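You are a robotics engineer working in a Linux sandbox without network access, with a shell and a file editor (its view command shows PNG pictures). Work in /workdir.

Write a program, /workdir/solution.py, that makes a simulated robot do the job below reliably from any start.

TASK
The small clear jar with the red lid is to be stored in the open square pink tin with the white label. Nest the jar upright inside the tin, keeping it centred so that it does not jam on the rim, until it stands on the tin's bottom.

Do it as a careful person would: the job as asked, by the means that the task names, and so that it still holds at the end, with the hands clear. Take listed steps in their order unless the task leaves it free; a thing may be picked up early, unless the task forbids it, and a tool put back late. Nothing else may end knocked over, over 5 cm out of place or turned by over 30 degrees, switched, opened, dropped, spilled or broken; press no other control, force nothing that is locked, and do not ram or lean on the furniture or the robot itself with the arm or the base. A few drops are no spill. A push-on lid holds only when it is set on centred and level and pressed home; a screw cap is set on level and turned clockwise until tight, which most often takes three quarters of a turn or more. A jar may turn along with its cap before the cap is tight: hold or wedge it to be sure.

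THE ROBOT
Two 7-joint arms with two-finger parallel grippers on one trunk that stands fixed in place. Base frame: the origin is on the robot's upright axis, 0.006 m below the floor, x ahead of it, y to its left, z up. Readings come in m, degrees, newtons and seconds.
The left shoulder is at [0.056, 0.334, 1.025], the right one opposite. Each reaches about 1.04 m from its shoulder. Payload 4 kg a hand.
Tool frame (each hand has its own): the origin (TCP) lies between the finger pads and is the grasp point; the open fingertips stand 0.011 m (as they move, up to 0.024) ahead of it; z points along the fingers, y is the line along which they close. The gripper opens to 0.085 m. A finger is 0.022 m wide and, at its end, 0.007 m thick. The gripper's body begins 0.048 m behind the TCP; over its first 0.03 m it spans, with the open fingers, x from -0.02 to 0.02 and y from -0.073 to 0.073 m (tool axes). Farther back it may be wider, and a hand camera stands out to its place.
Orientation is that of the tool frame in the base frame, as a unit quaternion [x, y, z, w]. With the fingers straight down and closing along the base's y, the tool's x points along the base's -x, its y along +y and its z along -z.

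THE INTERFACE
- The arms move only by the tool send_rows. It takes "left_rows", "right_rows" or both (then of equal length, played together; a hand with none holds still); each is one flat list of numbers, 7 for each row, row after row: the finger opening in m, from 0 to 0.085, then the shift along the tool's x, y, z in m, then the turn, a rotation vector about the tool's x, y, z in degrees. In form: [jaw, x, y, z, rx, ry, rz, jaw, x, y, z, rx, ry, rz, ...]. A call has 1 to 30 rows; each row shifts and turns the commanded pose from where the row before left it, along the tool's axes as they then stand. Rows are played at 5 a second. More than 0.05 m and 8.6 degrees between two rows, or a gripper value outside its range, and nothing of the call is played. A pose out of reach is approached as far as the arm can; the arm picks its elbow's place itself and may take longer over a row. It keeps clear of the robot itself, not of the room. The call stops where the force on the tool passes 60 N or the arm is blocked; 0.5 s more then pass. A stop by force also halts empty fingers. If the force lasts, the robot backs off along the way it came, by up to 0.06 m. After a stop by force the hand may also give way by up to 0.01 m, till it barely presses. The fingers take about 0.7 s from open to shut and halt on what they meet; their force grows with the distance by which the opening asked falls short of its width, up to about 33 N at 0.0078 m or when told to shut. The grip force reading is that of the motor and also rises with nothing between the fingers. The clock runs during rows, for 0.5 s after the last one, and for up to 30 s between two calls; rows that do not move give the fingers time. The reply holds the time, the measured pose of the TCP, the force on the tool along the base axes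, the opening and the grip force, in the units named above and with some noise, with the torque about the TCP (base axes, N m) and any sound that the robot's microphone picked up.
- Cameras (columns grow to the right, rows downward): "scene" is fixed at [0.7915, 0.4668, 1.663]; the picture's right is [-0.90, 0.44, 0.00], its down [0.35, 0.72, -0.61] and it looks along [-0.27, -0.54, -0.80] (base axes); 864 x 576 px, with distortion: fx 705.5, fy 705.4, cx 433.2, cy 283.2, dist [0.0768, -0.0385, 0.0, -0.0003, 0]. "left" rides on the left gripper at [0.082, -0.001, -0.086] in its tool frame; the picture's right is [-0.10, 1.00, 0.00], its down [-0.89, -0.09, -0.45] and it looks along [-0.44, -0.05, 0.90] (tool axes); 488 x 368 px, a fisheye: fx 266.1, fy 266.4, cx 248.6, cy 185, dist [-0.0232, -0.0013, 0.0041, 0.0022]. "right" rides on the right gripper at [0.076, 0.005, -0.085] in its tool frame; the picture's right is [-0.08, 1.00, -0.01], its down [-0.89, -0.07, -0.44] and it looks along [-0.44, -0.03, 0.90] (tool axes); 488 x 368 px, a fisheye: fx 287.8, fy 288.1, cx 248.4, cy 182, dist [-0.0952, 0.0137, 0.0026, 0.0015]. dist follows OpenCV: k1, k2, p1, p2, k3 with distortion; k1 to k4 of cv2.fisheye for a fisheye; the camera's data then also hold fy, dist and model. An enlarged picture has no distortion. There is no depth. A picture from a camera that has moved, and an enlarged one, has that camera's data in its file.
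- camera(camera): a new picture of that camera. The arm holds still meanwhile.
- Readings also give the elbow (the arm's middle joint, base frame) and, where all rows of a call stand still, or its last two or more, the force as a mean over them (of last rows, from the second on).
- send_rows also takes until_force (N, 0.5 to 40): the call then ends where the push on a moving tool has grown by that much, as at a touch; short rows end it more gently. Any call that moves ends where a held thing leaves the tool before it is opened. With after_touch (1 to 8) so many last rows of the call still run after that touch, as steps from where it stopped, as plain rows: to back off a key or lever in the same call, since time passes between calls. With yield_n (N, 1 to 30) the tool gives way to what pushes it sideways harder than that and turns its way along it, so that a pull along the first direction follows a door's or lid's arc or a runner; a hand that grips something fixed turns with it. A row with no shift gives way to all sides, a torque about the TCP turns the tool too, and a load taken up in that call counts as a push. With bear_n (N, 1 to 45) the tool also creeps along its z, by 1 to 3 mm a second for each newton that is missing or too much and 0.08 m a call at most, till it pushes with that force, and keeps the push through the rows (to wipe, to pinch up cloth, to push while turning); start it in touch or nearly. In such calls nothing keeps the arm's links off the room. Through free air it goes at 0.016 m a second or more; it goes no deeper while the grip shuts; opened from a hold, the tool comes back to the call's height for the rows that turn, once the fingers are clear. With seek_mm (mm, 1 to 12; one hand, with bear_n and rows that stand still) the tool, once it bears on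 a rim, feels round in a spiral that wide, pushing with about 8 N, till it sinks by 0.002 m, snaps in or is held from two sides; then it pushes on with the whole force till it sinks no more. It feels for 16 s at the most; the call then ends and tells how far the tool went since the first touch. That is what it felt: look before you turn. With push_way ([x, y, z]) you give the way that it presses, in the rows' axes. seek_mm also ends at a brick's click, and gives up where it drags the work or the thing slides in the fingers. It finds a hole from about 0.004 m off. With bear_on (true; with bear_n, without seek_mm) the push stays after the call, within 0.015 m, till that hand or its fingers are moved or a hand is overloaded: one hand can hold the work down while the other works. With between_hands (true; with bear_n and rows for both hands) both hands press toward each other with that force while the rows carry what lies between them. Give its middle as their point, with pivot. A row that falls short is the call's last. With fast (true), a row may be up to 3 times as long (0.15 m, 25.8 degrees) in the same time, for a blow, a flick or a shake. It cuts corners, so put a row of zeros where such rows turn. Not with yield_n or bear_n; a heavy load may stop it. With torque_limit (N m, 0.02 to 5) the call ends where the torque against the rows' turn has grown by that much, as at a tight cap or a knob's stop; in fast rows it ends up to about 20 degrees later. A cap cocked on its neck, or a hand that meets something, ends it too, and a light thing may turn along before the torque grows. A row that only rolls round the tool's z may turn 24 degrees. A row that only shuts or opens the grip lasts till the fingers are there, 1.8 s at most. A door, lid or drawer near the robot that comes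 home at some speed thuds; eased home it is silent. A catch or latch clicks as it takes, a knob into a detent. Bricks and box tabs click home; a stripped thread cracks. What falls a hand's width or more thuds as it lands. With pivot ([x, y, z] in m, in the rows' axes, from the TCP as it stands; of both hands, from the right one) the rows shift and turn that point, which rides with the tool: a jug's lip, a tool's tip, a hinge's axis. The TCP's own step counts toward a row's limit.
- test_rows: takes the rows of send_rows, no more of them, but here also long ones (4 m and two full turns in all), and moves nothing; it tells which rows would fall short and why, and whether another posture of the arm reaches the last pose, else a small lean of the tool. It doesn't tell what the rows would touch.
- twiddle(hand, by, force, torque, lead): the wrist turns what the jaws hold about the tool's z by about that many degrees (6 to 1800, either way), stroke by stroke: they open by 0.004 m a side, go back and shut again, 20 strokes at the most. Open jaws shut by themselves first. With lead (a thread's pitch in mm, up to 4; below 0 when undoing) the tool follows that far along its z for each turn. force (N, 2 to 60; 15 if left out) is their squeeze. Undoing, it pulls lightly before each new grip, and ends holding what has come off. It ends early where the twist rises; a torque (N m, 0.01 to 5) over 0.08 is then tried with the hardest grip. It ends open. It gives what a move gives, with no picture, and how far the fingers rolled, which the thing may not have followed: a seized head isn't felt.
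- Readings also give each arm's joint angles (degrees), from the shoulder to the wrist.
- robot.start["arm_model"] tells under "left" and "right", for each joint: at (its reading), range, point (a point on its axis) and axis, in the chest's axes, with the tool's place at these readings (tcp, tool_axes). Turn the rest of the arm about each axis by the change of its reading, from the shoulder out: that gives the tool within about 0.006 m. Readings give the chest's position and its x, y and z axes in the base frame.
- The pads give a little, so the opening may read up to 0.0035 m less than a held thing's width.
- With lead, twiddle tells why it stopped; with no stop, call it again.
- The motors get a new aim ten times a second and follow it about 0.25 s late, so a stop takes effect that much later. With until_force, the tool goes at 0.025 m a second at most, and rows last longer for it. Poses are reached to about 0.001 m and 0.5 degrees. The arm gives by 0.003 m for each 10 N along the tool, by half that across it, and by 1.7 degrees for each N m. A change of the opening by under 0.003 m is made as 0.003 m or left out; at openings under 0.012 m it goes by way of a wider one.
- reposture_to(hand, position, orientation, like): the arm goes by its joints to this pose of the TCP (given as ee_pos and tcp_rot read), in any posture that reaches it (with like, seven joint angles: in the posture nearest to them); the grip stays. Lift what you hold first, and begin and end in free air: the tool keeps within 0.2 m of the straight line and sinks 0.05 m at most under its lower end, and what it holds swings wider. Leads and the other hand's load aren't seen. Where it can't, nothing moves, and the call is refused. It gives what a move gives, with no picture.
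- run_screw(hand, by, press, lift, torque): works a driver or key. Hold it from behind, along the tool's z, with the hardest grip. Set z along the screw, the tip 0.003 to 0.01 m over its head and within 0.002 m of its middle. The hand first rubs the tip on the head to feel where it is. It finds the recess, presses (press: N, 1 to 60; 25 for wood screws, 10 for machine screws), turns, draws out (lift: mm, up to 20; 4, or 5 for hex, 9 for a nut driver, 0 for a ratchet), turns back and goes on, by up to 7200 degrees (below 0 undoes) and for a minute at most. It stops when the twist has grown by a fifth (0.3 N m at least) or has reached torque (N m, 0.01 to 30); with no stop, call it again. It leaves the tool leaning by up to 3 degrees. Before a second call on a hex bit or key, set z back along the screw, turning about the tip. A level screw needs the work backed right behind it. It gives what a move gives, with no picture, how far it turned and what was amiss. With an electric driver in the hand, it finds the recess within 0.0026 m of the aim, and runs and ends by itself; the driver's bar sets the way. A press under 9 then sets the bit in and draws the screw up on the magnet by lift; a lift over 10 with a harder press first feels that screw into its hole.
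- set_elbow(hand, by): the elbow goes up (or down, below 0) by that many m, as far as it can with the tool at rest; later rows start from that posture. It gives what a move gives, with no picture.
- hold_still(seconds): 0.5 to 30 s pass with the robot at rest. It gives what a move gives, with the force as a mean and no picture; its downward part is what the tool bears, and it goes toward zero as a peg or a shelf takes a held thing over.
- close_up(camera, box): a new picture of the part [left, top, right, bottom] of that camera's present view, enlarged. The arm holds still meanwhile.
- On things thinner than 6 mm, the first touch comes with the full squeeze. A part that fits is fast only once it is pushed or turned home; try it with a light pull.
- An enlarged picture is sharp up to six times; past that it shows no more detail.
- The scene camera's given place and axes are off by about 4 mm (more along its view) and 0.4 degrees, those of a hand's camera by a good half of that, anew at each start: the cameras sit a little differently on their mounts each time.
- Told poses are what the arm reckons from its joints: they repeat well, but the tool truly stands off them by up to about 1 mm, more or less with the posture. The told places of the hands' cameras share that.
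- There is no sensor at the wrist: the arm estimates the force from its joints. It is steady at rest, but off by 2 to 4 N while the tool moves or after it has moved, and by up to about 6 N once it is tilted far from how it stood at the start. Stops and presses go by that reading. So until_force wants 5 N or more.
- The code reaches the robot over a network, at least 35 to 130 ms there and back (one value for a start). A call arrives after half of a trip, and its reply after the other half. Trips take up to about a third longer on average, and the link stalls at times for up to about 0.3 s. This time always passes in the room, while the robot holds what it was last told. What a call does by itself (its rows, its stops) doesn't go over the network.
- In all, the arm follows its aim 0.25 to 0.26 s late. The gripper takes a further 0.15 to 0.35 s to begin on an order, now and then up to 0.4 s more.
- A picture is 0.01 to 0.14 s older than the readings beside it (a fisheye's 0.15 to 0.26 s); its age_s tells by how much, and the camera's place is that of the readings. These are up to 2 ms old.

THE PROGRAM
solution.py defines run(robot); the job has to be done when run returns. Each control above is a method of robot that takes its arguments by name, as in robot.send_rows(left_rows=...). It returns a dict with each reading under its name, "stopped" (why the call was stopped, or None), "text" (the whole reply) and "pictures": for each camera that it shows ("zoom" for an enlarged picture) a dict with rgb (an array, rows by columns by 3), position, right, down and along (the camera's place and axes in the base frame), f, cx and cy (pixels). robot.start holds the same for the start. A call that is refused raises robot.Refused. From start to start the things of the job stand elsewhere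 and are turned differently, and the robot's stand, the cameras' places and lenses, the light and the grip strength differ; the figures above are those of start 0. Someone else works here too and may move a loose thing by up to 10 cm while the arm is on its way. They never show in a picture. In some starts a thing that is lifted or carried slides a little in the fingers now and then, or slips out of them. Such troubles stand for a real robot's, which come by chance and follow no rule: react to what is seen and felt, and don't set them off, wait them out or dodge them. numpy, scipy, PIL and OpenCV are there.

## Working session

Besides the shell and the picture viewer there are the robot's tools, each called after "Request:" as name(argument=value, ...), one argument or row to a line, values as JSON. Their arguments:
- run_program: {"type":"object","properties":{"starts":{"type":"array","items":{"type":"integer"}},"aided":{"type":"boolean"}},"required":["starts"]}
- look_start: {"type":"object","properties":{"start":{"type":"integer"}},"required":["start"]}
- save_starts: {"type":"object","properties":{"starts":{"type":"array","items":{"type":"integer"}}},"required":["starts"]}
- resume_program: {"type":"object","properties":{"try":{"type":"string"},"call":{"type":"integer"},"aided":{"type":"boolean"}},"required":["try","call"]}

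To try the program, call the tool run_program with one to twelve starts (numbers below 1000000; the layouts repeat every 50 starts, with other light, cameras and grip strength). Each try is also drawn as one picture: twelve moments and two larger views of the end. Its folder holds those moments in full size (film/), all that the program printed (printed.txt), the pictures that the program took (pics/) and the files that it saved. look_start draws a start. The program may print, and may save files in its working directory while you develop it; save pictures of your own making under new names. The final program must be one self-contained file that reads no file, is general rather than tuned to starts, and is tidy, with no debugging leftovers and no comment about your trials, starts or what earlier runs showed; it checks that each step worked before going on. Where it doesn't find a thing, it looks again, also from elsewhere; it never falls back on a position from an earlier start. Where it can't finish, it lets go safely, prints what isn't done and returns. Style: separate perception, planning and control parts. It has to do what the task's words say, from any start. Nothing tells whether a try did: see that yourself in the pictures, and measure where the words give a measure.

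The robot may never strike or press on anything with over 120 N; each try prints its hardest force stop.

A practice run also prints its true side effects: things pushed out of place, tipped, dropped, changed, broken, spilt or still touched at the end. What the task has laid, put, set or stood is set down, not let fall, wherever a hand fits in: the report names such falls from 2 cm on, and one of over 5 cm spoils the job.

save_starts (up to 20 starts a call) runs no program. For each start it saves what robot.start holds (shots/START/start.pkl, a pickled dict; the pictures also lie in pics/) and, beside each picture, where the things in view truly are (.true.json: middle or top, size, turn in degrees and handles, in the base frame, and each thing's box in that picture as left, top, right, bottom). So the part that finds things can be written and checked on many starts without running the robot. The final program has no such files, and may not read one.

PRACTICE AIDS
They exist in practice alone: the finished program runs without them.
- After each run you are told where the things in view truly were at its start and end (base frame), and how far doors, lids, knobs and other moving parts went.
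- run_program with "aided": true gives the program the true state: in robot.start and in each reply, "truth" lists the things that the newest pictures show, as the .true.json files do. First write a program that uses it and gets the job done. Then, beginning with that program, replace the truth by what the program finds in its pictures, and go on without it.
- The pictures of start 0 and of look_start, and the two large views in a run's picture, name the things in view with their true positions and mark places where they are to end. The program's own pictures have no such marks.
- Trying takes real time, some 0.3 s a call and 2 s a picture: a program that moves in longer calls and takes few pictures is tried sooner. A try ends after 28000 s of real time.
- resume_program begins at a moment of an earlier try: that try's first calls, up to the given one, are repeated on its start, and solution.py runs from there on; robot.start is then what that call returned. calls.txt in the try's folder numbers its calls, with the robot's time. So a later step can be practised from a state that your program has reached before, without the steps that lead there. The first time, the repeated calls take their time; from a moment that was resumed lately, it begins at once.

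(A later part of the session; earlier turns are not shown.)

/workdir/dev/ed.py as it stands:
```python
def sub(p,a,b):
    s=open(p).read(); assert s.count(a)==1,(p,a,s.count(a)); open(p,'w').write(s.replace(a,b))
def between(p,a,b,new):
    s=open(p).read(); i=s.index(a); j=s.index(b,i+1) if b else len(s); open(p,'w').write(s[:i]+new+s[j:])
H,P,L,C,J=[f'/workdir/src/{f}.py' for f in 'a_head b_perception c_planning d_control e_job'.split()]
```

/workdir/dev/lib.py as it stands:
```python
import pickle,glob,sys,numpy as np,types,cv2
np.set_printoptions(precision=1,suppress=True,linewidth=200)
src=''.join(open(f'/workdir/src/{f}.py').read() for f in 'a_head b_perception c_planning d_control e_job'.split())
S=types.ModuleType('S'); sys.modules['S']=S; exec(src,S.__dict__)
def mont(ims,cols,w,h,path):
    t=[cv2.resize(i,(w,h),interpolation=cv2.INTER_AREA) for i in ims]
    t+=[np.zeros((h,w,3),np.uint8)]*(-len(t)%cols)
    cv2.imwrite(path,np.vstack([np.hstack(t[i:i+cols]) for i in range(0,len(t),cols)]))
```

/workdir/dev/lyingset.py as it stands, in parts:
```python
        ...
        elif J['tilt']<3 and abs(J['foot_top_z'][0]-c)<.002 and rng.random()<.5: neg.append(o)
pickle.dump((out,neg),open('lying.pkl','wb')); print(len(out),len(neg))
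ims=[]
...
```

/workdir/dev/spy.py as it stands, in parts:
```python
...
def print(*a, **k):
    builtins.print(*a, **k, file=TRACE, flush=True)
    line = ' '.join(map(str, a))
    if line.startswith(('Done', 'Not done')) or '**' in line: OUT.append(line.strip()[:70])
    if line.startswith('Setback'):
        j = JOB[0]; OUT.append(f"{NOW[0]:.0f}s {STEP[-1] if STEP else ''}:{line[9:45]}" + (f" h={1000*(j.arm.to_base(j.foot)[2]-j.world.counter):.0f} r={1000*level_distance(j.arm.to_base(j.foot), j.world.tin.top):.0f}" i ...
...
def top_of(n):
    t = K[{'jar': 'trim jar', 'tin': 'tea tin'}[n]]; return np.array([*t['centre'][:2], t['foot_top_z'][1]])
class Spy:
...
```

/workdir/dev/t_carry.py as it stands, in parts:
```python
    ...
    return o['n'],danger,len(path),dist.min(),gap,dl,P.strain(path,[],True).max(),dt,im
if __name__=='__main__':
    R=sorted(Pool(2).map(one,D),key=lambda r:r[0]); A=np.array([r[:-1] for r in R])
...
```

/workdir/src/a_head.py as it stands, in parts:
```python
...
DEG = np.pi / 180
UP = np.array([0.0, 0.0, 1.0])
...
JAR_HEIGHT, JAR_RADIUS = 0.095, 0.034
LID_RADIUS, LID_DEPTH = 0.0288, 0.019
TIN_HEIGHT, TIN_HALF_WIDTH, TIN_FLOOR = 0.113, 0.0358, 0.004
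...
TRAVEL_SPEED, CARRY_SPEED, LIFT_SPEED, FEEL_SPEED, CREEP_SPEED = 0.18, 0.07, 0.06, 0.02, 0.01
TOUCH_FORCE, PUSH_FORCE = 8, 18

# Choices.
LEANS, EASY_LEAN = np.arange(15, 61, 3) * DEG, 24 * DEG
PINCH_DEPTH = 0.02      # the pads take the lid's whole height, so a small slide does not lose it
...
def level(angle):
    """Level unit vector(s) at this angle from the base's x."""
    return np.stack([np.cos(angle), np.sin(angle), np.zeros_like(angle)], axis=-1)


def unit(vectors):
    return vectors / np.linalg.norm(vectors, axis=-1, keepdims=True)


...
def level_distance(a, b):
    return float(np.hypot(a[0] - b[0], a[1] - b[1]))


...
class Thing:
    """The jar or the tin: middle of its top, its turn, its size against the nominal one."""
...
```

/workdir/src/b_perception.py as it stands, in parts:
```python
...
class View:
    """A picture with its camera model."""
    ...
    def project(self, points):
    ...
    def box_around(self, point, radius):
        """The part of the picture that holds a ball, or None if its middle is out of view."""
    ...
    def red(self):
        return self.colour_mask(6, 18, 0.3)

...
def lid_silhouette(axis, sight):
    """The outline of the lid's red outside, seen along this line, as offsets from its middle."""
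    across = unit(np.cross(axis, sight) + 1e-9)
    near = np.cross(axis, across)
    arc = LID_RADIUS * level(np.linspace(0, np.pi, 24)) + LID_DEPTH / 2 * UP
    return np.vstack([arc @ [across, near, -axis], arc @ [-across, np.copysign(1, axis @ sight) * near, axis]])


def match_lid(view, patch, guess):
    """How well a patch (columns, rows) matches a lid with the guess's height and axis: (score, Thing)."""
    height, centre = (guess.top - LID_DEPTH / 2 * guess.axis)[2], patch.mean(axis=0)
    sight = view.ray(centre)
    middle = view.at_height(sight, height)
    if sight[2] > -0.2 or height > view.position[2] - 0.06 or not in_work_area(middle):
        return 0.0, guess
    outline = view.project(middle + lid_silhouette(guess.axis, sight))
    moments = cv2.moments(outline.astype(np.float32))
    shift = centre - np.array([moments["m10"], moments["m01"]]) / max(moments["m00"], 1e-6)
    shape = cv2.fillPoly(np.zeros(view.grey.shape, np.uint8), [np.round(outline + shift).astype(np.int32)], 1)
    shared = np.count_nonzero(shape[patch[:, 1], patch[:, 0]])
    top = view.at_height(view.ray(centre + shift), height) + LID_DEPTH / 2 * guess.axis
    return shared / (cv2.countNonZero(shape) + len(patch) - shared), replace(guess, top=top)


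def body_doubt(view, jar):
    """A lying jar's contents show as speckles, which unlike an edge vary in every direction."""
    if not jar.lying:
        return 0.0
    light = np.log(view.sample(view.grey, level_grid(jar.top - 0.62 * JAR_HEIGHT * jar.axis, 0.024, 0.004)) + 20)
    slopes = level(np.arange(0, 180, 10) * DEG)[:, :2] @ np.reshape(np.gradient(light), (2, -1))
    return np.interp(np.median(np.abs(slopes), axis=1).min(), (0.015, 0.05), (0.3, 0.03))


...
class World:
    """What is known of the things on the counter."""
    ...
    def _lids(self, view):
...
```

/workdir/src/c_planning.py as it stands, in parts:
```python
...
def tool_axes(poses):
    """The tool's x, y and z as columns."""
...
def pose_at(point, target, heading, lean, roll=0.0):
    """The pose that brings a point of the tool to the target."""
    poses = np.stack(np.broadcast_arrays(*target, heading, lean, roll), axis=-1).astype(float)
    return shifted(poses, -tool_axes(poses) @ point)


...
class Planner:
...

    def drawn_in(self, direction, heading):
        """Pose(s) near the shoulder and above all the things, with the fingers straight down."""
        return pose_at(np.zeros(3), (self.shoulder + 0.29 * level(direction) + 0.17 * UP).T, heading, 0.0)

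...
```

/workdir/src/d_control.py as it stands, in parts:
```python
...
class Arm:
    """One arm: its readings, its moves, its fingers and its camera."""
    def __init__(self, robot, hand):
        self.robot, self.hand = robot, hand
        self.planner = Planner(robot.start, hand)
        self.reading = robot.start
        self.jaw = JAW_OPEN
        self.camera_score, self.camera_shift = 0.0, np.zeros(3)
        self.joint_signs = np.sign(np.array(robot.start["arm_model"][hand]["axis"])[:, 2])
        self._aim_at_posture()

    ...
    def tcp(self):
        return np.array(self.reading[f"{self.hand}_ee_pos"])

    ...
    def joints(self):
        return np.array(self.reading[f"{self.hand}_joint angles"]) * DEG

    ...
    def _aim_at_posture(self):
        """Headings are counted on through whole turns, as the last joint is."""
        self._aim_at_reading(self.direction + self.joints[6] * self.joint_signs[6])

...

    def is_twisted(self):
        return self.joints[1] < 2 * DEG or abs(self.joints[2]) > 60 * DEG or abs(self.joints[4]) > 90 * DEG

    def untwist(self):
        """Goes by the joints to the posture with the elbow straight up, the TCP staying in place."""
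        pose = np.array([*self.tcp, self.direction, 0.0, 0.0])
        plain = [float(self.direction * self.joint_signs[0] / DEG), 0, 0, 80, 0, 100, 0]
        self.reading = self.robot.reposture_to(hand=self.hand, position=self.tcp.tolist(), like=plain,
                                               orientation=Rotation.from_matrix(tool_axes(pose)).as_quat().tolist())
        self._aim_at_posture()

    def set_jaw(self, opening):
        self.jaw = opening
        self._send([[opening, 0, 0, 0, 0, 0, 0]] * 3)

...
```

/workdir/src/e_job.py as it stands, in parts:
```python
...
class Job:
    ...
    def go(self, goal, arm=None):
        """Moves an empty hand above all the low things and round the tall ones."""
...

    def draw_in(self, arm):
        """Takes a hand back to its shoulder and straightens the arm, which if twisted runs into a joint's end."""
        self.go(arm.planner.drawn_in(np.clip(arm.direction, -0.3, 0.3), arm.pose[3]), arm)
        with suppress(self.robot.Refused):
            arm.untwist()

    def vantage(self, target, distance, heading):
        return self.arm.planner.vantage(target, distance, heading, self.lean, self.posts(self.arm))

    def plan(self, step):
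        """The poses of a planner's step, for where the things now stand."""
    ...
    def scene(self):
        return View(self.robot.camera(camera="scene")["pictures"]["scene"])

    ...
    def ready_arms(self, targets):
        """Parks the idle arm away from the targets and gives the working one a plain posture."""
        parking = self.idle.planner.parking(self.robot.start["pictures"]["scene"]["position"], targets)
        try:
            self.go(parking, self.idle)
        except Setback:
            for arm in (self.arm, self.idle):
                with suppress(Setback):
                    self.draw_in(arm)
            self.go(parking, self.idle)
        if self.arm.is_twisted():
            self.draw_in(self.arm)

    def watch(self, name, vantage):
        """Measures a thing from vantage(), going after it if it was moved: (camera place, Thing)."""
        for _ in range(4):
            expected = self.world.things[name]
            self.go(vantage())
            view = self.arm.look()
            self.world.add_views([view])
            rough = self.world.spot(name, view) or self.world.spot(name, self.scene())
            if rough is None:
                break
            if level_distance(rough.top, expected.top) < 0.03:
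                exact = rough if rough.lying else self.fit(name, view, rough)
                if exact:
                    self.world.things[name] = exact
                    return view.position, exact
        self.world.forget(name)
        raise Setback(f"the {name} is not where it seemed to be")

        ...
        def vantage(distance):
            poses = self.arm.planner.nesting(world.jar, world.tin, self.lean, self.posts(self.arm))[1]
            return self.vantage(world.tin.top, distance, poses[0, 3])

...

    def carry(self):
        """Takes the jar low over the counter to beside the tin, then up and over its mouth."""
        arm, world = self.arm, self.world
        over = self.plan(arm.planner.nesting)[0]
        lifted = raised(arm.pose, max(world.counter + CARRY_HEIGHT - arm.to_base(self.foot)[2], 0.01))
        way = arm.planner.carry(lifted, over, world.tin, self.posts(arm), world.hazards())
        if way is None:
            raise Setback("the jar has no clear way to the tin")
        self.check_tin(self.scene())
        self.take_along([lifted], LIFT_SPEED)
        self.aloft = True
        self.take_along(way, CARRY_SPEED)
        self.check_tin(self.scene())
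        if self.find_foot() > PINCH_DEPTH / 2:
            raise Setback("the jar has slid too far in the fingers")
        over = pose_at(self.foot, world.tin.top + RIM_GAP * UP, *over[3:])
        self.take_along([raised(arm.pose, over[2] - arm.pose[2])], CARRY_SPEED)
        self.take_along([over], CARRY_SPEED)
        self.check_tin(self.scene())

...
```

```bash
cd /workdir && for s in 263 257 259; do echo "=== $s"; cut -c1-230 runs/030_start$s/trace.txt | grep -v "fit tin\|measure tin\|fit jar" | sed -n '/^lay/,$p' | head -36; done; grep -B3 -A3 "Setback" runs/030_start251/trace.txt | cut -c1-200
```

```text
=== 263
lay 0.12 [ 12.3 -25.6  -0. ] 1 -70.40815399135678 82.0
t=61.9 take_hold o=0.0571 pose [-12.9  36.    0. ] q=[  7.2  42.2  -8.8  84.5  17.9  18.2 -14.2]
t=61.9 grasp 
   t=77.8 F=[0.2, -2.2, 1.1] o=0.0853 left hand out of reach, approached as far as the arm can: row 5 (row 5: joint 4 at its end (1 is at the shoulder)
t=80.5 survey jar err [-15.   45.7 -35.5] s=0.9969 tilt 90 tin err [11.6 -7.7  0.5] s=0.9999 yaw -3.0 flask [96.2 15.2] [0.964, 0.15, 1.038]
      re-aim, tracking error [ -16.    34.1 -156.3] q=[ -81.3   45.6 -122.4  118.    30.9   71.9   20.5]
Setback: the hand was held up on its way.
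t=92.0 survey jar err [ -0.7  37.6 -35.5] s=0.9969 tilt 90 tin err [12.6 -8.2  0.5] s=0.9999 yaw -3.0 flask [96.2 15.2] [0.964, 0.15, 1.038]
      re-aim, tracking error [-0.   0.1 -0.3] q=[  8.4  -2.3  -1.7  81.5   0.2 100.7   1.1]
t=101.2 draw_in left [  8.4  -2.3  -1.7  81.5   0.2 100.7   1.1] -11
t=101.2 choose_arm left cost 0.4 park -55
t=116.5 measure jar err [-14.6  47.  -39.3] s=0.9998 tilt 90 cam 0.81 [ 1.5 -2.4 -1.3]
t=116.5 locate lying=True yaw 104 centre err [-3.1  0.9 -2.3] q=[ 28.3  48.2  -2.9  54.1  27.9  49.8 -47.1]
t=120.7 choose_arm left cost 0.7 park -55
   ** t=134.1 sponge moved [ 4. -5. 10.] since t=132.0
t=134.1 take_hold o=0.068 pose [-76.   65.7  14.9] q=[  -8.9   99.1 -101.9   35.3   46.1   48.1   84.5]
   ** t=136.4 sponge moved [ -6.   2. -11.] since t=134.1
   t=136.4 F=[-1.8, -0.8, 1.5] o=0.0176 stopped in row 7 (left hand): the held thing left the tool
Setback: the jar is not in the fingers.
      before release tilt 90 z 34 pose [-78.2  57.4  13.3] q=[-11.   89.3 -96.   40.4  50.2  52.8  70.1]
t=143.4 release 
t=148.6 survey jar err [-195.7 -106.7   23.5] s=0.9998 tilt 90 tin err [13.1 -9.  -0.8] s=1.0056 yaw -3.0 flask [96.2 15.2] [0.964, 0.15, 1.038]
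      re-aim, tracking error [-0.5  0.1  2.2] q=[-29.9  -1.9 -10.8  80.7  -0.4 101.4   2.1]
t=160.1 draw_in right [-29.9  -1.9 -10.8  80.7  -0.4 101.4   2.1] -17
t=160.1 choose_arm right cost 0.3 park 75
Setback: the hand has no clear way.
t=180.1 survey jar err [-15.7  48.2 -37.1] s=0.9998 tilt 90 tin err [ 12.7 -10.2  -0.9] s=1.0024 yaw -3.0 flask [96.2 15.2] [0.964, 0.15, 1.038]
t=181.8 choose_arm right cost 205.3 park 75
Setback: the hand has no clear way.
t=199.8 survey jar err [-15.3  47.5 -37.5] s=0.9998 tilt 90 tin err [ 13.1 -10.2  -1.1] s=1.0031 yaw -3.0 flask [96.2 15.2] [0.964, 0.15, 1.038]
t=201.6 choose_arm right cost 202.5 park 75
Setback: the hand has no clear way.
t=218.3 survey jar err [-16.5  46.9 -36.1] s=0.9998 tilt 90 tin err [12.5 -8.9 -0.3] s=0.9986 yaw -3.0 flask [96.2 15.2] [0.964, 0.15, 1.038]
t=220.1 choose_arm right cost 201.8 park 75
Setback: the hand has no clear way.
t=238.4 survey jar err [-15.1  47.5 -37. ] s=0.9998 tilt 90 tin err [12.9 -9.  -0.8] s=1.0012 yaw -3.0 flask [96.2 15.2] [0.964, 0.15, 1.038]
=== 257
lay 1.0 [ -4.5 -11.8   0. ] -1 -112.75453362972745 -13.000000000000005
t=51.4 take_hold o=0.0573 pose [-14.4  39.    0. ] q=[ -2.8  41.2  -3.4  89.4 -33.2  13.6  45.2]
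t=51.4 grasp 
   t=53.3 F=[0.7, 0.4, -0.4] o=0.0 stopped in row 6 (left hand): the held thing left the tool
prelude the jar is not in the fingers
      before release tilt 0 z 47 pose [-24.   33.8  -0.2] q=[  0.8  39.1   3.2  79.9 -29.7  33.2  46. ]
t=60.4 release 
t=65.4 survey jar err [ 0.6 -0.1  0.5] s=0.9970 tilt 0 tin err [-0.9  1.7 -0.8] s=1.0023 yaw -2.0 flask [85. 20.] [0.846, 0.204, 1.034]
t=67.1 choose_arm left cost 1.4 park -55
t=84.3 measure jar err [-0.4 -0.2 -0.2] s=0.9985 tilt 0 cam 0.85 [-2.8 -1.4 -2. ]
t=84.3 locate lying=False yaw 0 centre err [-0.4 -0.2  0.3] q=[  2.5  36.2   5.3  85.8 -33.5  23.1  41.8]
lay 0.7095986891388648 [ -8.6 -21.4  -0. ] -1 -114.2478072304773 -13.000000000000005
t=95.0 take_hold o=0.0568 pose [-14.4  39.    0. ] q=[ -2.1  41.2  -2.4  89.6 -35.8  13.6  47.4]
t=95.0 grasp 
   t=96.8 F=[2.1, 1.9, 0.4] o=0.008 stopped in row 5 (left hand): the held thing left the tool
prelude the jar is not in the fingers
      before release tilt 0 z 47 pose [-16.9  37.7   0.1] q=[  1.5  37.6   3.4  85.2 -32.2  24.   43.1]
t=104.3 release 
t=108.5 survey jar err [-0.3 -1.4 -0. ] s=0.9985 tilt 0 tin err [-0.9  1.7 -0.5] s=1.0021 yaw -2.0 flask [85. 20.] [0.846, 0.204, 1.034]
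t=110.2 choose_arm left cost 1.4 park -55
t=126.4 measure jar err [-0.6 -0.6 -0.4] s=0.9998 tilt 0 cam 0.85 [-2.8 -1.4 -2. ]
t=126.4 locate lying=False yaw 0 centre err [-0.6 -0.6  0.1] q=[  9.8  37.7  19.1  84.5 -49.9  29.9  55.4]
lay 1.0 [ -8.2 -10.   -0. ] -1 -93.44393163564172 -13.000000000000005
t=137.3 take_hold o=0.0568 pose [-16.2  39.    0. ] q=[  4.8  42.   10.5  87.9 -55.7  21.2  64.3]
t=137.3 grasp 
   t=143.9 F=[0.6, 0.1, 2.2] o=0.0568 stopped in row 9 (left hand): force
   t=145.8 F=[1.5, -1.8, 5.0] o=0.0568 stopped in row 5 (left hand): force
      felt at depth 78.3 true 90 off [ -76.9 -139.4] jar-hand [33.7 -0.2] tin-est [-0.8  0.3] tilt 61 0 relyaw 11 tinyaw 170.0 head -93.8 lean -13.0
t=161.9 survey jar err [366.8 -61.2 820.6] s=0.9998 tilt 90 tin err [-0.9  1.7 -0.7] s=1.0026 yaw -2.0 flask [85. 20.] [0.846, 0.204, 1.034]
      re-aim, tracking error [0.2 0.1 1.2] q=[-16.7  -2.    1.4  81.    0.  101.    1. ]
t=173.5 draw_in right [-16.7  -2.    1.4  81.    0.  101.    1. ] -17
t=173.5 choose_arm right cost 0.5 park 55
Setback: the jar is not where it seemed to be.
t=191.9 survey jar err [ 617.4 -217.   851. ] s=1.0000 tilt 90 tin err [-0.4  0.8  0.4] s=1.0034 yaw -2.0 flask [84.2 20. ] [0.846, 0.204, 1.034]
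t=194.6 choose_arm right cost 1.6 park 55
Setback: the jar is not where it seemed to be.
=== 259
lay 3.0 [ -8.5 -43.8   0. ] -1 119.58187551763346 -7.0000000000000036
t=52.7 take_hold o=0.0572 pose [46.5 45.   0. ] q=[ 41.8  63.5 -12.3  46.8  19.2  26.   -9.8]
t=52.7 grasp 
   t=64.5 F=[-0.5, 1.2, -1.3] o=0.0853 heard: thud
t=73.2 survey jar err [-276.7 -377.3  820.3] s=0.9972 tilt 90 tin err [-4.2 -7.   0.8] s=0.9983 yaw -4.0 flask [92.2 24. ] [0.925, 0.239, 1.028]
t=74.9 choose_arm right cost 0.0 park 55
Setback: the jar is not where it seemed to be.
t=97.1 survey jar err [ 142.2 -202.7  850.4] s=1.0000 tilt 90 tin err [-4.5 -7.5  0.2] s=0.9983 yaw -4.0 flask [89.8 23.2] [0.925, 0.239, 1.028]
      re-aim, tracking error [ 0.4 -0.9 -0.1] q=[-141.5    3.  -124.    80.9    2.6  100.8    0.7]
t=111.5 draw_in left [-141.5    3.  -124.    80.9    2.6  100.8    0.7] 17
t=111.5 choose_arm left cost 103.9 park -55
Setback: the jar is not where it seemed to be.
t=143.1 draw_in left [ -89.6  -25.2  -62.5   81.3  155.9 -109.  -147.5] -11
      re-aim, tracking error [-0.7  0.   0.6] q=[  1.4  -3.3   2.7  82.3   0.2 101.1   0.7]
t=164.7 draw_in left [  1.4  -3.3   2.7  82.3   0.2 101.1   0.7] 1
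t=169.5 survey jar err [ 131.6 -178.6  849.6] s=1.0000 tilt 90 tin err [-4.1 -8.3  0.2] s=1.0054 yaw -4.0 flask [93. 24.] [0.925, 0.239, 1.028]
      re-aim, tracking error [ 0.3 -0.2 -0.1] q=[  7.1  -3.2  -2.1  82.3  -0.3 100.9   1.2]
t=174.6 draw_in left [  7.1  -3.2  -2.1  82.3  -0.3 100.9   1.2] -10
t=174.6 choose_arm left cost 2.8 park -55
Setback: the jar is not where it seemed to be.
t=204.3 draw_in left [  98.4   24.2  123.1   84.   158.8 -108.2 -149.2] -11
t=213.6 draw_in left [  88.2   18.8  121.4   83.7  163.6 -105.5 -115.4] -35
t=222.3 draw_in left [  89.6   25.7  123.6   84.   157.6 -109.1 -141. ] -10
t=227.9 survey jar err [ 113.8 -228.6  848.3] s=1.0000 tilt 90 tin err [-4.2 -9.1 -0.9] s=1.0069 yaw -4.0 flask [92.2 24. ] [0.925, 0.239, 1.028]
t=232.5 draw_in left [ 102.    22.1  122.3   83.9  160.6 -107.  -129. ] -35
t=232.5 choose_arm left cost 2.6 park -55
   t=236.3 F=[-2.1, 0.0, 0.2] o=0.0853 left hand out of reach, approached as far as the arm can: row 13 (row 13: joint 7 at its end (1 is at the shoulder)
      re-aim, tracking error [-35.8  91.7  27. ] q=[  96.4   84.5  135.    90.    93.1  -86.8 -175.3]
Setback: the hand was held up on its way.
t=240.7 survey jar err [ 113.5 -263.8  848.3] s=1.0000 tilt 90 tin err [-3.2 -9.6 -0.9] s=1.0069 yaw -4.0 flask [93.  24.8] [0.925, 0.239, 1.028]
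      re-aim, tracking error [ 1.  -0.   0.9] q=[-15.3  -2.2   2.7  81.2   0.2 100.8   1.1]
t=250.7 draw_in right [-15.3  -2.2   2.7  81.2   0.2 100.8   1.1] -17
t=250.7 choose_arm right cost 2.4 park 55
t=265.4 fit FAILED
Setback: the jar is not where it seemed to be.
t=285.7 draw_in right [ -68.2   -4.3  -75.    79.9  175.4 -101.5 -140. ] 48
t=92.7 choose_arm right cost 1.0 park 55
t=104.3 take_hold o=0.068 pose [-28.   72.6  11.1] q=[ 76.4 100.8  92.3  66.7 -37.5  36.8 -80.9]
   t=106.5 F=[0.0, 0.5, 1.2] o=0.0 stopped in row 5 (right hand): the held thing left the tool
Setback: the jar is not in the fingers.
      before release tilt 90 z 35 pose [-27.9  72.4  11.1] q=[ 76.9  94.7  92.2  68.9 -35.7  36.5 -76.1]
t=113.6 release 
t=118.7 survey jar err [-36.2  26.6 -45.5] s=0.9997 tilt 90 tin err [6.3 3.6 0.6] s=0.9923 yaw -1.0 flask [86.6 20. ] [0.862, 0.192, 1.022]
--
t=150.1 choose_arm right cost 1.1 park 55
t=162.6 take_hold o=0.0672 pose [-28.   72.1  11.4] q=[  74.2   89.1   70.6   67.1    3.5   31.2 -107.1]
   t=165.1 F=[2.2, 1.5, 1.2] o=0.0167 stopped in row 8 (right hand): the held thing left the tool
Setback: the jar is not in the fingers.
      before release tilt 90 z 35 pose [-35.4  56.9   9.3] q=[ 68.   71.1  59.   63.5   2.   42.7 -90.4]
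t=172.1 release 
t=177.2 survey jar err [-35.6  26.9 -47.6] s=0.9999 tilt 90 tin err [6.1 3.7 0.7] s=0.9938 yaw -1.0 flask [86.6 20. ] [0.862, 0.192, 1.022]
```

```bash
cd /workdir/dev && python3 - <<'E'
from lib import *
ims=[]
for run,lo,hi in (('030_start266',122,137),('030_start263',144,149)):
  L=pickle.load(open(f'../runs/{run}/log.pkl','rb'))
  for n,k,rep,st,K in L:
    if n=='camera' and lo<st['t']<hi:
        v=S.View(rep['pictures'][k['camera']]); w=S.World(); w.counter=K['tea tin']['foot_top_z'][0]; c=np.array(K['trim jar']['centre'])
        print(run,st['t'],k,[(round(s,2),t.lying,round(t.yaw/S.DEG),round(1000*np.linalg.norm(t.top-.0475*t.axis-c)),round(float(S.body_doubt(v,t)),2)) for s,t in w._lids(v)])
        b=v.box_around(c,.13)
        if b:
            im=v.rgb.clip(0,255).astype(np.uint8)[...,::-1].copy(); crop=lambda a:cv2.resize(a[b[1]:b[3],b[0]:b[2]],(300,300))
            im=crop(im); cs,_=cv2.findContours(crop(v.red()),cv2.RETR_LIST,cv2.CHAIN_APPROX_NONE); cv2.drawContours(im,cs,-1,(0,255,0),1); cv2.putText(im,f"{st['t']} {k['camera']}",(2,14),0,.5,(0,255,255)); ims.append(im)
mont(ims,4,300,300,'../pics/lying3.png')
E
```

```text
030_start266 125.6 {'camera': 'right'} [(np.float64(0.76), True, 204, 6, 0.03), (np.float64(0.7), False, 0, 291, 0.0)]
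030_start266 128.9 {'camera': 'right'} [(np.float64(0.76), False, 0, 269, 0.0)]
030_start266 132.3 {'camera': 'right'} [(np.float64(0.6), True, 224, 10, 0.07), (np.float64(0.32), True, 128, 339, 0.3)]
030_start266 132.3 {'camera': 'scene'} [(np.float64(0.74), False, 0, 340, 0.0), (np.float64(0.63), True, 200, 11, 0.03)]
030_start266 134.0 {'camera': 'scene'} [(np.float64(0.74), False, 0, 340, 0.0), (np.float64(0.62), True, 200, 11, 0.03)]
030_start266 135.1 {'camera': 'right'} [(np.float64(0.6), True, 228, 12, 0.03), (np.float64(0.32), True, 128, 339, 0.3)]
030_start266 136.3 {'camera': 'left'} []
030_start263 146.1 {'camera': 'scene'} [(np.float64(0.6), False, 0, 213, 0.0)]
030_start263 147.3 {'camera': 'left'} [(np.float64(0.76), False, 0, 209, 0.0)]
030_start263 148.6 {'camera': 'right'} []
```

View /workdir/pics/lying3.png

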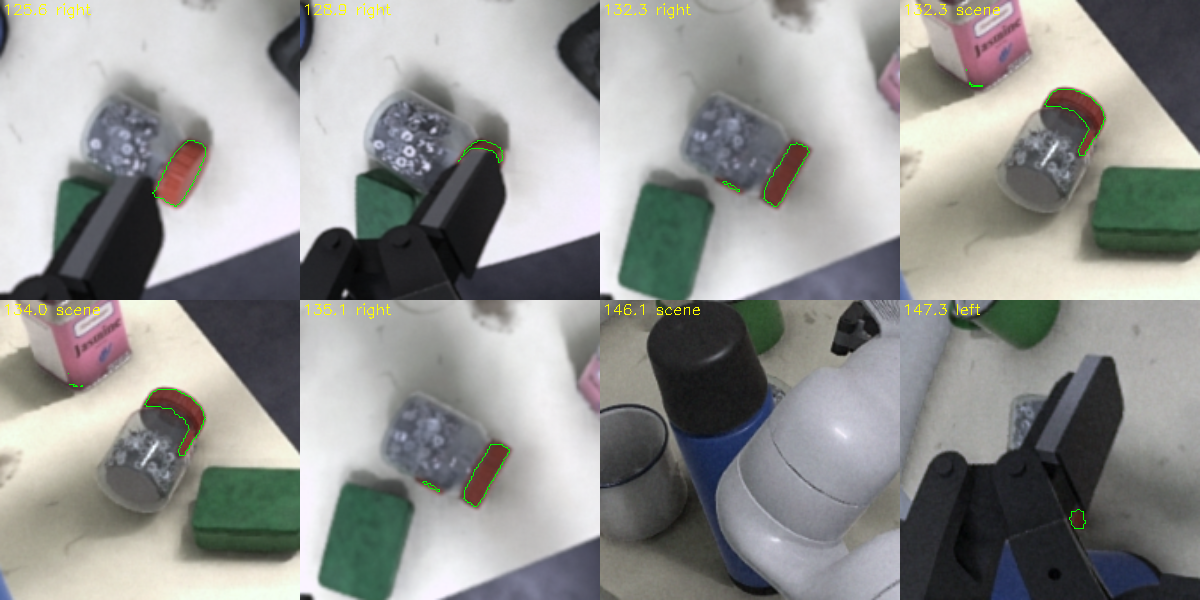

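```bash
cd /workdir/dev && python3 - <<'E'
from lib import *
np.set_printoptions(precision=3)
L=pickle.load(open(f'../runs/030_start266/log.pkl','rb'))
for n,k,rep,st,K in L:
    if n=='camera' and st['t']==132.3 and k['camera']=='right':
        v=S.View(rep['pictures'][k['camera']]); c0=K['tea tin']['foot_top_z'][0]; c=np.array(K['trim jar']['centre']); print(K['trim jar'],c0,v.position,S.unit(c-v.position))
        _,lab,stats,_=cv2.connectedComponentsWithStats(v.red())
        print(stats)
        im=cv2.resize(v.rgb.clip(0,255).astype(np.uint8)[...,::-1],None,fx=3,fy=3).copy()
        for l in range(1,len(stats)):
            p=np.argwhere(lab.T==l)
            if len(p)<80: continue
            f=[S.match_lid(v,p,S.Thing((c0+.034)*S.UP,y*S.DEG,lying=True)) for y in range(190,240,5)]; print([round(float(s),2) for s,_ in f])
            t=f[5][1]; m=t.top-.0095*t.axis
            cv2.polylines(im,[(3*v.project(m+S.lid_silhouette(t.axis,S.unit(m-v.position)))+1).astype(np.int32)],True,(0,255,0))
        cv2.imwrite('../pics/l4.png',im)
E
```

```text
{'name': 'trim jar', 'centre': [0.782, -0.172, 0.843], 'size': [0.068, 0.068, 0.095], 'yaw': -56.0, 'tilt': 90, 'foot_top_z': [0.797, 0.888]} 0.809 [ 0.71  -0.176  1.233] [ 0.182  0.011 -0.983]
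[[     0      0    488    368 178802]
 [   133      0     40     11    339]
 [   207    145     26     36    422]
 [   184    167     10      6     21]]
[0.53, 0.52, 0.52, 0.5, 0.48, 0.47, 0.46, 0.45, 0.44, 0.43]
[0.53, 0.58, 0.63, 0.65, 0.66, 0.66, 0.67, 0.68, 0.62, 0.56]
```

View /workdir/pics/l4.png

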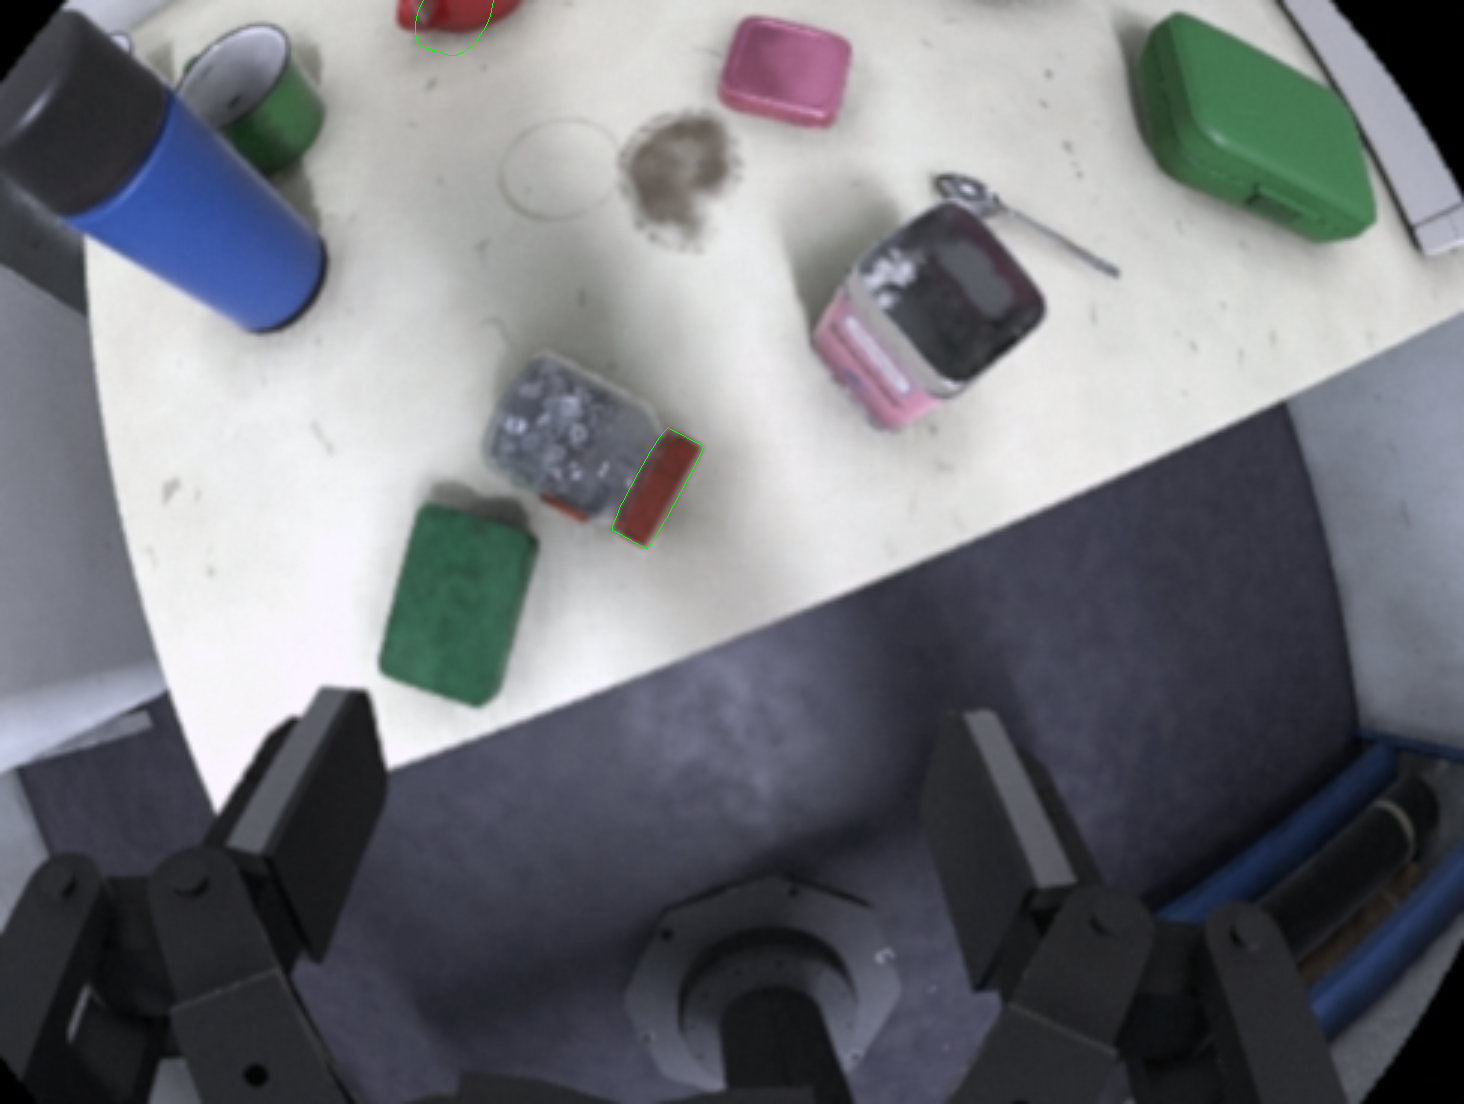

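```bash
cd /workdir/dev && python3 lyingset.py && cat > t_ly2.py <<'E'
import lib,types,sys
from lib import np,pickle
from multiprocessing import Pool
pos,neg=pickle.load(open('lying.pkl','rb')); neg=neg[::2]
V={'now':[],
 'area':[("shared = np.count_nonzero(shape[patch[:, 1], patch[:, 0]])","shared = min(np.count_nonzero(shape[patch[:, 1], patch[:, 0]]), moments['m00'])"),("cv2.countNonZero(shape)","moments['m00']")]}
V['area16']=V['area']+[("+ LID_DEPTH / 2 * UP\n","+ 0.008 * UP\n")]
V['16']=[("+ LID_DEPTH / 2 * UP\n","+ 0.008 * UP\n")]
def ev(name):
    src=lib.src
    for a,b in V[name]: assert a in src; src=src.replace(a,b)
    S=types.ModuleType('S'); sys.modules['S']=S; exec(src,S.__dict__)
    P=[];U=[];FL=[];FU=[];E=[]
    for o in pos+neg:
        v=S.View(o['pic']); w=S.World(); w.counter=o['counter']; c=np.array(o['jar']['centre']); ly=o['jar']['tilt']>45
        best=0
        for s,t in w._lids(v):
            e=np.linalg.norm(t.top-.0475*t.axis-c)
            if t.lying==ly and e<(.025 if ly else .06):
                best=max(best,s)
                if ly and np.linalg.norm(v.position-c)<.45: E.append(1000*e)
            else: (FL if t.lying else FU).append(s)
        if ly and .2<np.linalg.norm(v.position-c)<.45 and S.unit(v.position-c)[2]>.85: P.append(best)
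        if not ly and best: U.append(best)
    f=lambda a,q:np.round(np.percentile(a,q),2).tolist()
    return name,len(P),f(P,[5,10,25,50]),'err',f(E,[50,90]),'up',len(U),f(U,[5,10,25,50]),'falseL',[(np.array(FL)>t).sum().item() for t in (.72,.8)],'falseU',[(np.array(FU)>t).sum().item() for t in (.72,.8,.88)]
if __name__=='__main__':
    for r in Pool(2).map(ev,list(V)): print(*r)
E
python3 t_ly2.py
```

```text
274 733
now 101 [0.55, 0.73, 0.79, 0.84] err [2.99, 7.39] up 312 [0.7, 0.86, 0.92, 0.94] falseL [2, 0] falseU [191, 101, 6]
area 101 [0.61, 0.79, 0.85, 0.89] err [3.26, 7.37] up 311 [0.75, 0.88, 0.93, 0.96] falseL [4, 0] falseU [202, 117, 28]
area16 101 [0.6, 0.75, 0.79, 0.86] err [4.67, 8.97] up 307 [0.76, 0.89, 0.93, 0.96] falseL [3, 0] falseU [205, 107, 35]
16 101 [0.59, 0.77, 0.8, 0.84] err [3.07, 5.84] up 312 [0.71, 0.88, 0.93, 0.95] falseL [1, 0] falseU [188, 95, 7]
```

```bash
cd /workdir && python3 - <<'E'
import sys; sys.path.insert(0,'dev')
from ed import *
sub(H,"LID_RADIUS, LID_DEPTH = 0.0288, 0.019","LID_RADIUS, LID_DEPTH, LID_BAND = 0.0288, 0.019, 0.016")
sub(P,"+ LID_DEPTH / 2 * UP\n","+ LID_BAND / 2 * UP\n")
sub(P,"(0.015, 0.05), (0.3, 0.03))","(0.015, 0.05), (0.3, 0))")
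between(L,'    def drawn_in(','    def carry(','''    def drawn_in(self, direction, lean=0.0):
        """Pose(s) above all the things, in this direction from the shoulder, with the upper arm upright."""
        place = self.shoulder + (0.29 + self.hand * np.sin(lean)) * level(direction) + 0.17 * UP
        return pose_at(np.zeros(3), place.T, direction, lean)

    def parking(self, camera, targets):
        """A pose beside the shoulder, away from the targets and from the fixed camera's view of them."""
        poses = self.drawn_in(np.sign(self.shoulder[1]) * np.arange(55, 111, 5) * DEG)
        hands = poses[:, None, :3] + np.linspace(0, self.hand, 4)[:, None] * UP
        sight_lines = np.linspace(camera, targets, 30).reshape(-1, 1, 1, 3)
        gaps = np.linalg.norm(hands - sight_lines, axis=-1).min(axis=(0, 2))
        return poses[np.minimum(gaps, 0.3).argmax()]

''')
between(C,'    def is_twisted(','    def set_jaw(','''    def is_twisted(self):
        return self.joints[1] < 2 * DEG or abs(self.joints[2]) > 60 * DEG or abs(self.joints[4]) > 90 * DEG

    def untwist(self):
        """Goes by the joints to the plain drawn-in posture. A flipped wrist turns back only while nearly straight."""
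        for lean in (STRAIGHT_WRIST_LEAN, STRAIGHT_WRIST_LEAN, 0.0):
            if lean == 0 or self.joints[5] < 0:
                pose = self.planner.drawn_in(0.0, lean)
                self.reading = self.robot.reposture_to(
                    hand=self.hand, position=pose[:3].tolist(), like=PLAIN_POSTURE,
                    orientation=Rotation.from_matrix(tool_axes(pose)).as_quat().tolist())
                self._aim_at_posture()

''')
sub(C,'''        self.joint_signs = np.sign(np.array(robot.start["arm_model"][hand]["axis"])[:, 2])
''','''        self.last_joint_sign = np.sign(robot.start["arm_model"][hand]["axis"][6][2])
''')
sub(C,"self.joint_signs[6]","self.last_joint_sign")
sub(H,"TOUCH_FORCE, PUSH_FORCE = 8, 18\n","TOUCH_FORCE, PUSH_FORCE = 8, 18\nPLAIN_POSTURE = [0, 0, 0, 80, 0, 100, 0]  # joint angles in degrees\nSTRAIGHT_WRIST_LEAN = 55 * DEG\n")
between(J,'    def draw_in(self, arm):','    def vantage(','''    def draw_in(self, arm):
        """Takes a hand back to its shoulder and straightens the arm, which if twisted runs into a joint's end."""
        goal = arm.planner.drawn_in(0.0)
        with suppress(Setback):
            self.go(goal, arm)
        if arm.tcp[2] > goal[2] - 0.08:
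            with suppress(self.robot.Refused):
                arm.untwist()

''')
between(J,'        try:\n            self.go(parking, self.idle)','    def watch(','''        if abs(self.idle.direction - parking[3]) > 115 * DEG:
            self.draw_in(self.idle)
        try:
            self.go(parking, self.idle)
        except Setback:
            self.draw_in(self.arm)
            self.draw_in(self.idle)
            self.go(parking, self.idle)
        if self.arm.is_twisted():
            self.draw_in(self.arm)

''')
E
cd dev; python3 - <<'E'
from lib import *
for s in range(30):
    st=pickle.load(open(f'../shots/{s}/start.pkl','rb')); R=types.SimpleNamespace(start=st)
    import json
    T={t['name']:t for f in glob.glob(f'../shots/{s}/pics/*.true.json') for t in (lambda j:j if isinstance(j,list) else j.get('things',j.get('truth')))(json.load(open(f)))}
    out=[]
    for h in ('left','right'):
        a=S.Arm(R,h); p=a.planner.parking(st['pictures']['scene']['position'],[T['trim jar']['centre'],T['tea tin']['centre']])
        out.append(f"{h} dir {a.direction/S.DEG:4.0f} r {S.level_distance(a.tcp,a.planner.shoulder):.2f} z {a.tcp[2]:.2f} head {a.pose[3]/S.DEG:4.0f} park {p[3]/S.DEG:4.0f} tw {int(a.is_twisted())} q {a.joints[[1,2,4,5]]/S.DEG}")
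    print(s,*out)
E
```

```text
0 left dir  -17 r 0.36 z 1.14 head -180 park   55 tw 1 q [ 23.3 -88.2  23.5  96.1] right dir   40 r 0.40 z 1.19 head  180 park  -55 tw 0 q [ 12.   -2.9   0.6 100.9]
1 left dir  -26 r 0.41 z 1.14 head -180 park   55 tw 0 q [ 16.3 -34.3   9.1  93.1] right dir   27 r 0.29 z 1.21 head  180 park  -85 tw 1 q [-10.2  65.6   9.7 105.3]
2 left dir  -22 r 0.38 z 1.15 head -180 park   55 tw 0 q [ 11.  -25.4   4.6  94.6] right dir   28 r 0.43 z 1.11 head  180 park  -55 tw 0 q [ 18.  -30.    8.9  88. ]
3 left dir  -16 r 0.35 z 1.14 head -180 park   55 tw 1 q [ 23.5 -90.2  23.7  96.5] right dir   30 r 0.45 z 1.11 head  180 park  -55 tw 0 q [ 20.1 -27.7   9.2  88.9]
4 left dir  -34 r 0.35 z 1.17 head -180 park   55 tw 0 q [ 4.6 -6.9  0.7 96.1] right dir   25 r 0.41 z 1.10 head  180 park  -55 tw 0 q [ 17.2 -45.3  12.1  86.6]
5 left dir  -24 r 0.25 z 1.23 head -180 park   55 tw 1 q [ -7.2  15.8   1.9 107.5] right dir   41 r 0.40 z 1.19 head  180 park  -55 tw 0 q [ 12.8   0.1   0.  101.1]
6 left dir   -8 r 0.31 z 1.16 head  180 park   55 tw 1 q [-22.7 -71.7 -21.9 100.5] right dir   45 r 0.44 z 1.11 head  180 park  -55 tw 0 q [16.9 -0.4  0.1 88.1]
7 left dir  -13 r 0.33 z 1.19 head -180 park   55 tw 0 q [ 2.2 -3.2  0.1 99.2] right dir   42 r 0.41 z 1.17 head  180 park  -55 tw 0 q [14.  -5.2  1.3 98.2]
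8 left dir  -17 r 0.36 z 1.15 head -180 park   55 tw 1 q [ 13.9 -67.8  12.9  94.2] right dir   26 r 0.41 z 1.10 head  180 park  -55 tw 0 q [ 15.6 -26.7   7.1  86.6]
9 left dir  -15 r 0.35 z 1.17 head -180 park   55 tw 1 q [  9.6 -61.4   8.5  96.7] right dir   44 r 0.43 z 1.10 head  180 park -110 tw 0 q [16.7 -0.4  0.1 86.5]
10 left dir  -15 r 0.34 z 1.15 head -180 park   55 tw 0 q [  6.3 -44.7   4.4  93.1] right dir   38 r 0.38 z 1.20 head  180 park  -55 tw 0 q [  9.7  -8.2   1.4 102.4]
11 left dir  -21 r 0.38 z 1.13 head -180 park   55 tw 0 q [ 12.3 -39.    7.7  89.9] right dir   35 r 0.36 z 1.16 head  180 park  -55 tw 0 q [ 6.1  0.2  0.  95.6]
12 left dir  -17 r 0.35 z 1.15 head -180 park   55 tw 0 q [  6.6 -27.1   3.   92.9] right dir   37 r 0.37 z 1.15 head  180 park  -55 tw 0 q [ 8.3 -2.5  0.4 93. ]
13 left dir  -12 r 0.32 z 1.19 head -180 park   55 tw 1 q [ 1.5  0.4  0.  99.7] right dir   37 r 0.37 z 1.20 head  180 park  -55 tw 0 q [  8.5   1.9  -0.3 103.3]
14 left dir  -13 r 0.33 z 1.15 head -180 park  110 tw 1 q [  1.7 -11.1   0.3  91.8] right dir   38 r 0.38 z 1.15 head  180 park  -55 tw 0 q [ 9.3 -4.7  0.7 93.8]
15 left dir  -15 r 0.35 z 1.17 head -180 park   60 tw 1 q [ 10.4 -62.4   9.3  97.7] right dir   33 r 0.34 z 1.18 head  180 park  -55 tw 0 q [ 3.5 -0.7  0.1 97.8]
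16 left dir  -35 r 0.35 z 1.19 head -180 park   55 tw 0 q [  5.8  -7.3   0.8 100.9] right dir   30 r 0.31 z 1.22 head  180 park  -55 tw 1 q [  0.7   0.5   0.  106.1]
17 left dir  -10 r 0.31 z 1.19 head -180 park   55 tw 1 q [-0.2 -0.3 -0.1 99.3] right dir   40 r 0.40 z 1.17 head  180 park  -55 tw 0 q [11.8 -5.1  1.  98.6]
18 left dir  -31 r 0.32 z 1.18 head -180 park   55 tw 1 q [ 1.1  2.   0.  98.9] right dir   40 r 0.40 z 1.14 head  180 park  -55 tw 0 q [12.  -0.1  0.  92.2]
19 left dir  -33 r 0.33 z 1.20 head -180 park   55 tw 0 q [  3.3   0.1   0.  102. ] right dir   27 r 0.42 z 1.12 head  180 park  -55 tw 0 q [ 17.3 -31.6   9.   90.6]
20 left dir  -28 r 0.29 z 1.20 head -180 park   55 tw 1 q [ -2.3  19.5   0.8 102. ] right dir   41 r 0.41 z 1.16 head  180 park  -60 tw 0 q [12.7 -0.7  0.2 96.7]
21 left dir  -32 r 0.33 z 1.18 head -180 park   55 tw 0 q [ 2.5  0.6  0.  97.6] right dir   38 r 0.37 z 1.20 head  180 park  -55 tw 0 q [  9.2   1.1  -0.2 101.9]
22 left dir  -22 r 0.38 z 1.10 head -180 park  110 tw 0 q [ 11.4 -29.8   5.7  85.7] right dir   36 r 0.36 z 1.16 head  180 park  -55 tw 0 q [ 6.6  0.   0.  94.7]
23 left dir  -24 r 0.40 z 1.10 head -180 park   55 tw 0 q [ 15.1 -37.8   9.3  86. ] right dir   36 r 0.36 z 1.16 head  180 park -100 tw 0 q [ 6.1 -0.4  0.  93.9]
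24 left dir  -27 r 0.28 z 1.22 head -180 park   55 tw 1 q [ -4.5  33.9   2.6 105.8] right dir   28 r 0.43 z 1.13 head  180 park  -55 tw 0 q [ 18.5 -30.1   9.1  91.9]
25 left dir  -23 r 0.39 z 1.15 head -180 park   55 tw 0 q [ 11.9 -19.3   3.9  94.3] right dir   34 r 0.34 z 1.19 head  180 park  -55 tw 0 q [  4.7  -0.8   0.1 100.8]
26 left dir   45 r 0.35 z 1.19 head  180 park   55 tw 0 q [  5.4  29.7  -2.7 100.2] right dir   33 r 0.33 z 1.16 head  180 park  -55 tw 0 q [  3.2 -18.6   1.   95.1]
27 left dir  -17 r 0.36 z 1.16 head -180 park   55 tw 1 q [ 12.2 -60.7  10.6  95.5] right dir   35 r 0.48 z 1.10 head  180 park  -55 tw 0 q [ 23.5 -16.3   6.5  89.6]
28 left dir  -22 r 0.39 z 1.16 head -180 park   55 tw 0 q [ 11.8 -26.6   5.3  95.1] right dir   34 r 0.35 z 1.16 head  180 park  -85 tw 0 q [  5.4 -20.3   1.9  93.8]
29 left dir  -15 r 0.34 z 1.14 head -180 park   55 tw 0 q [  4.9 -28.6   2.5  90.9] right dir   23 r 0.39 z 1.16 head  180 park  -55 tw 0 q [ 12.9 -33.4   7.1  95.5]
```

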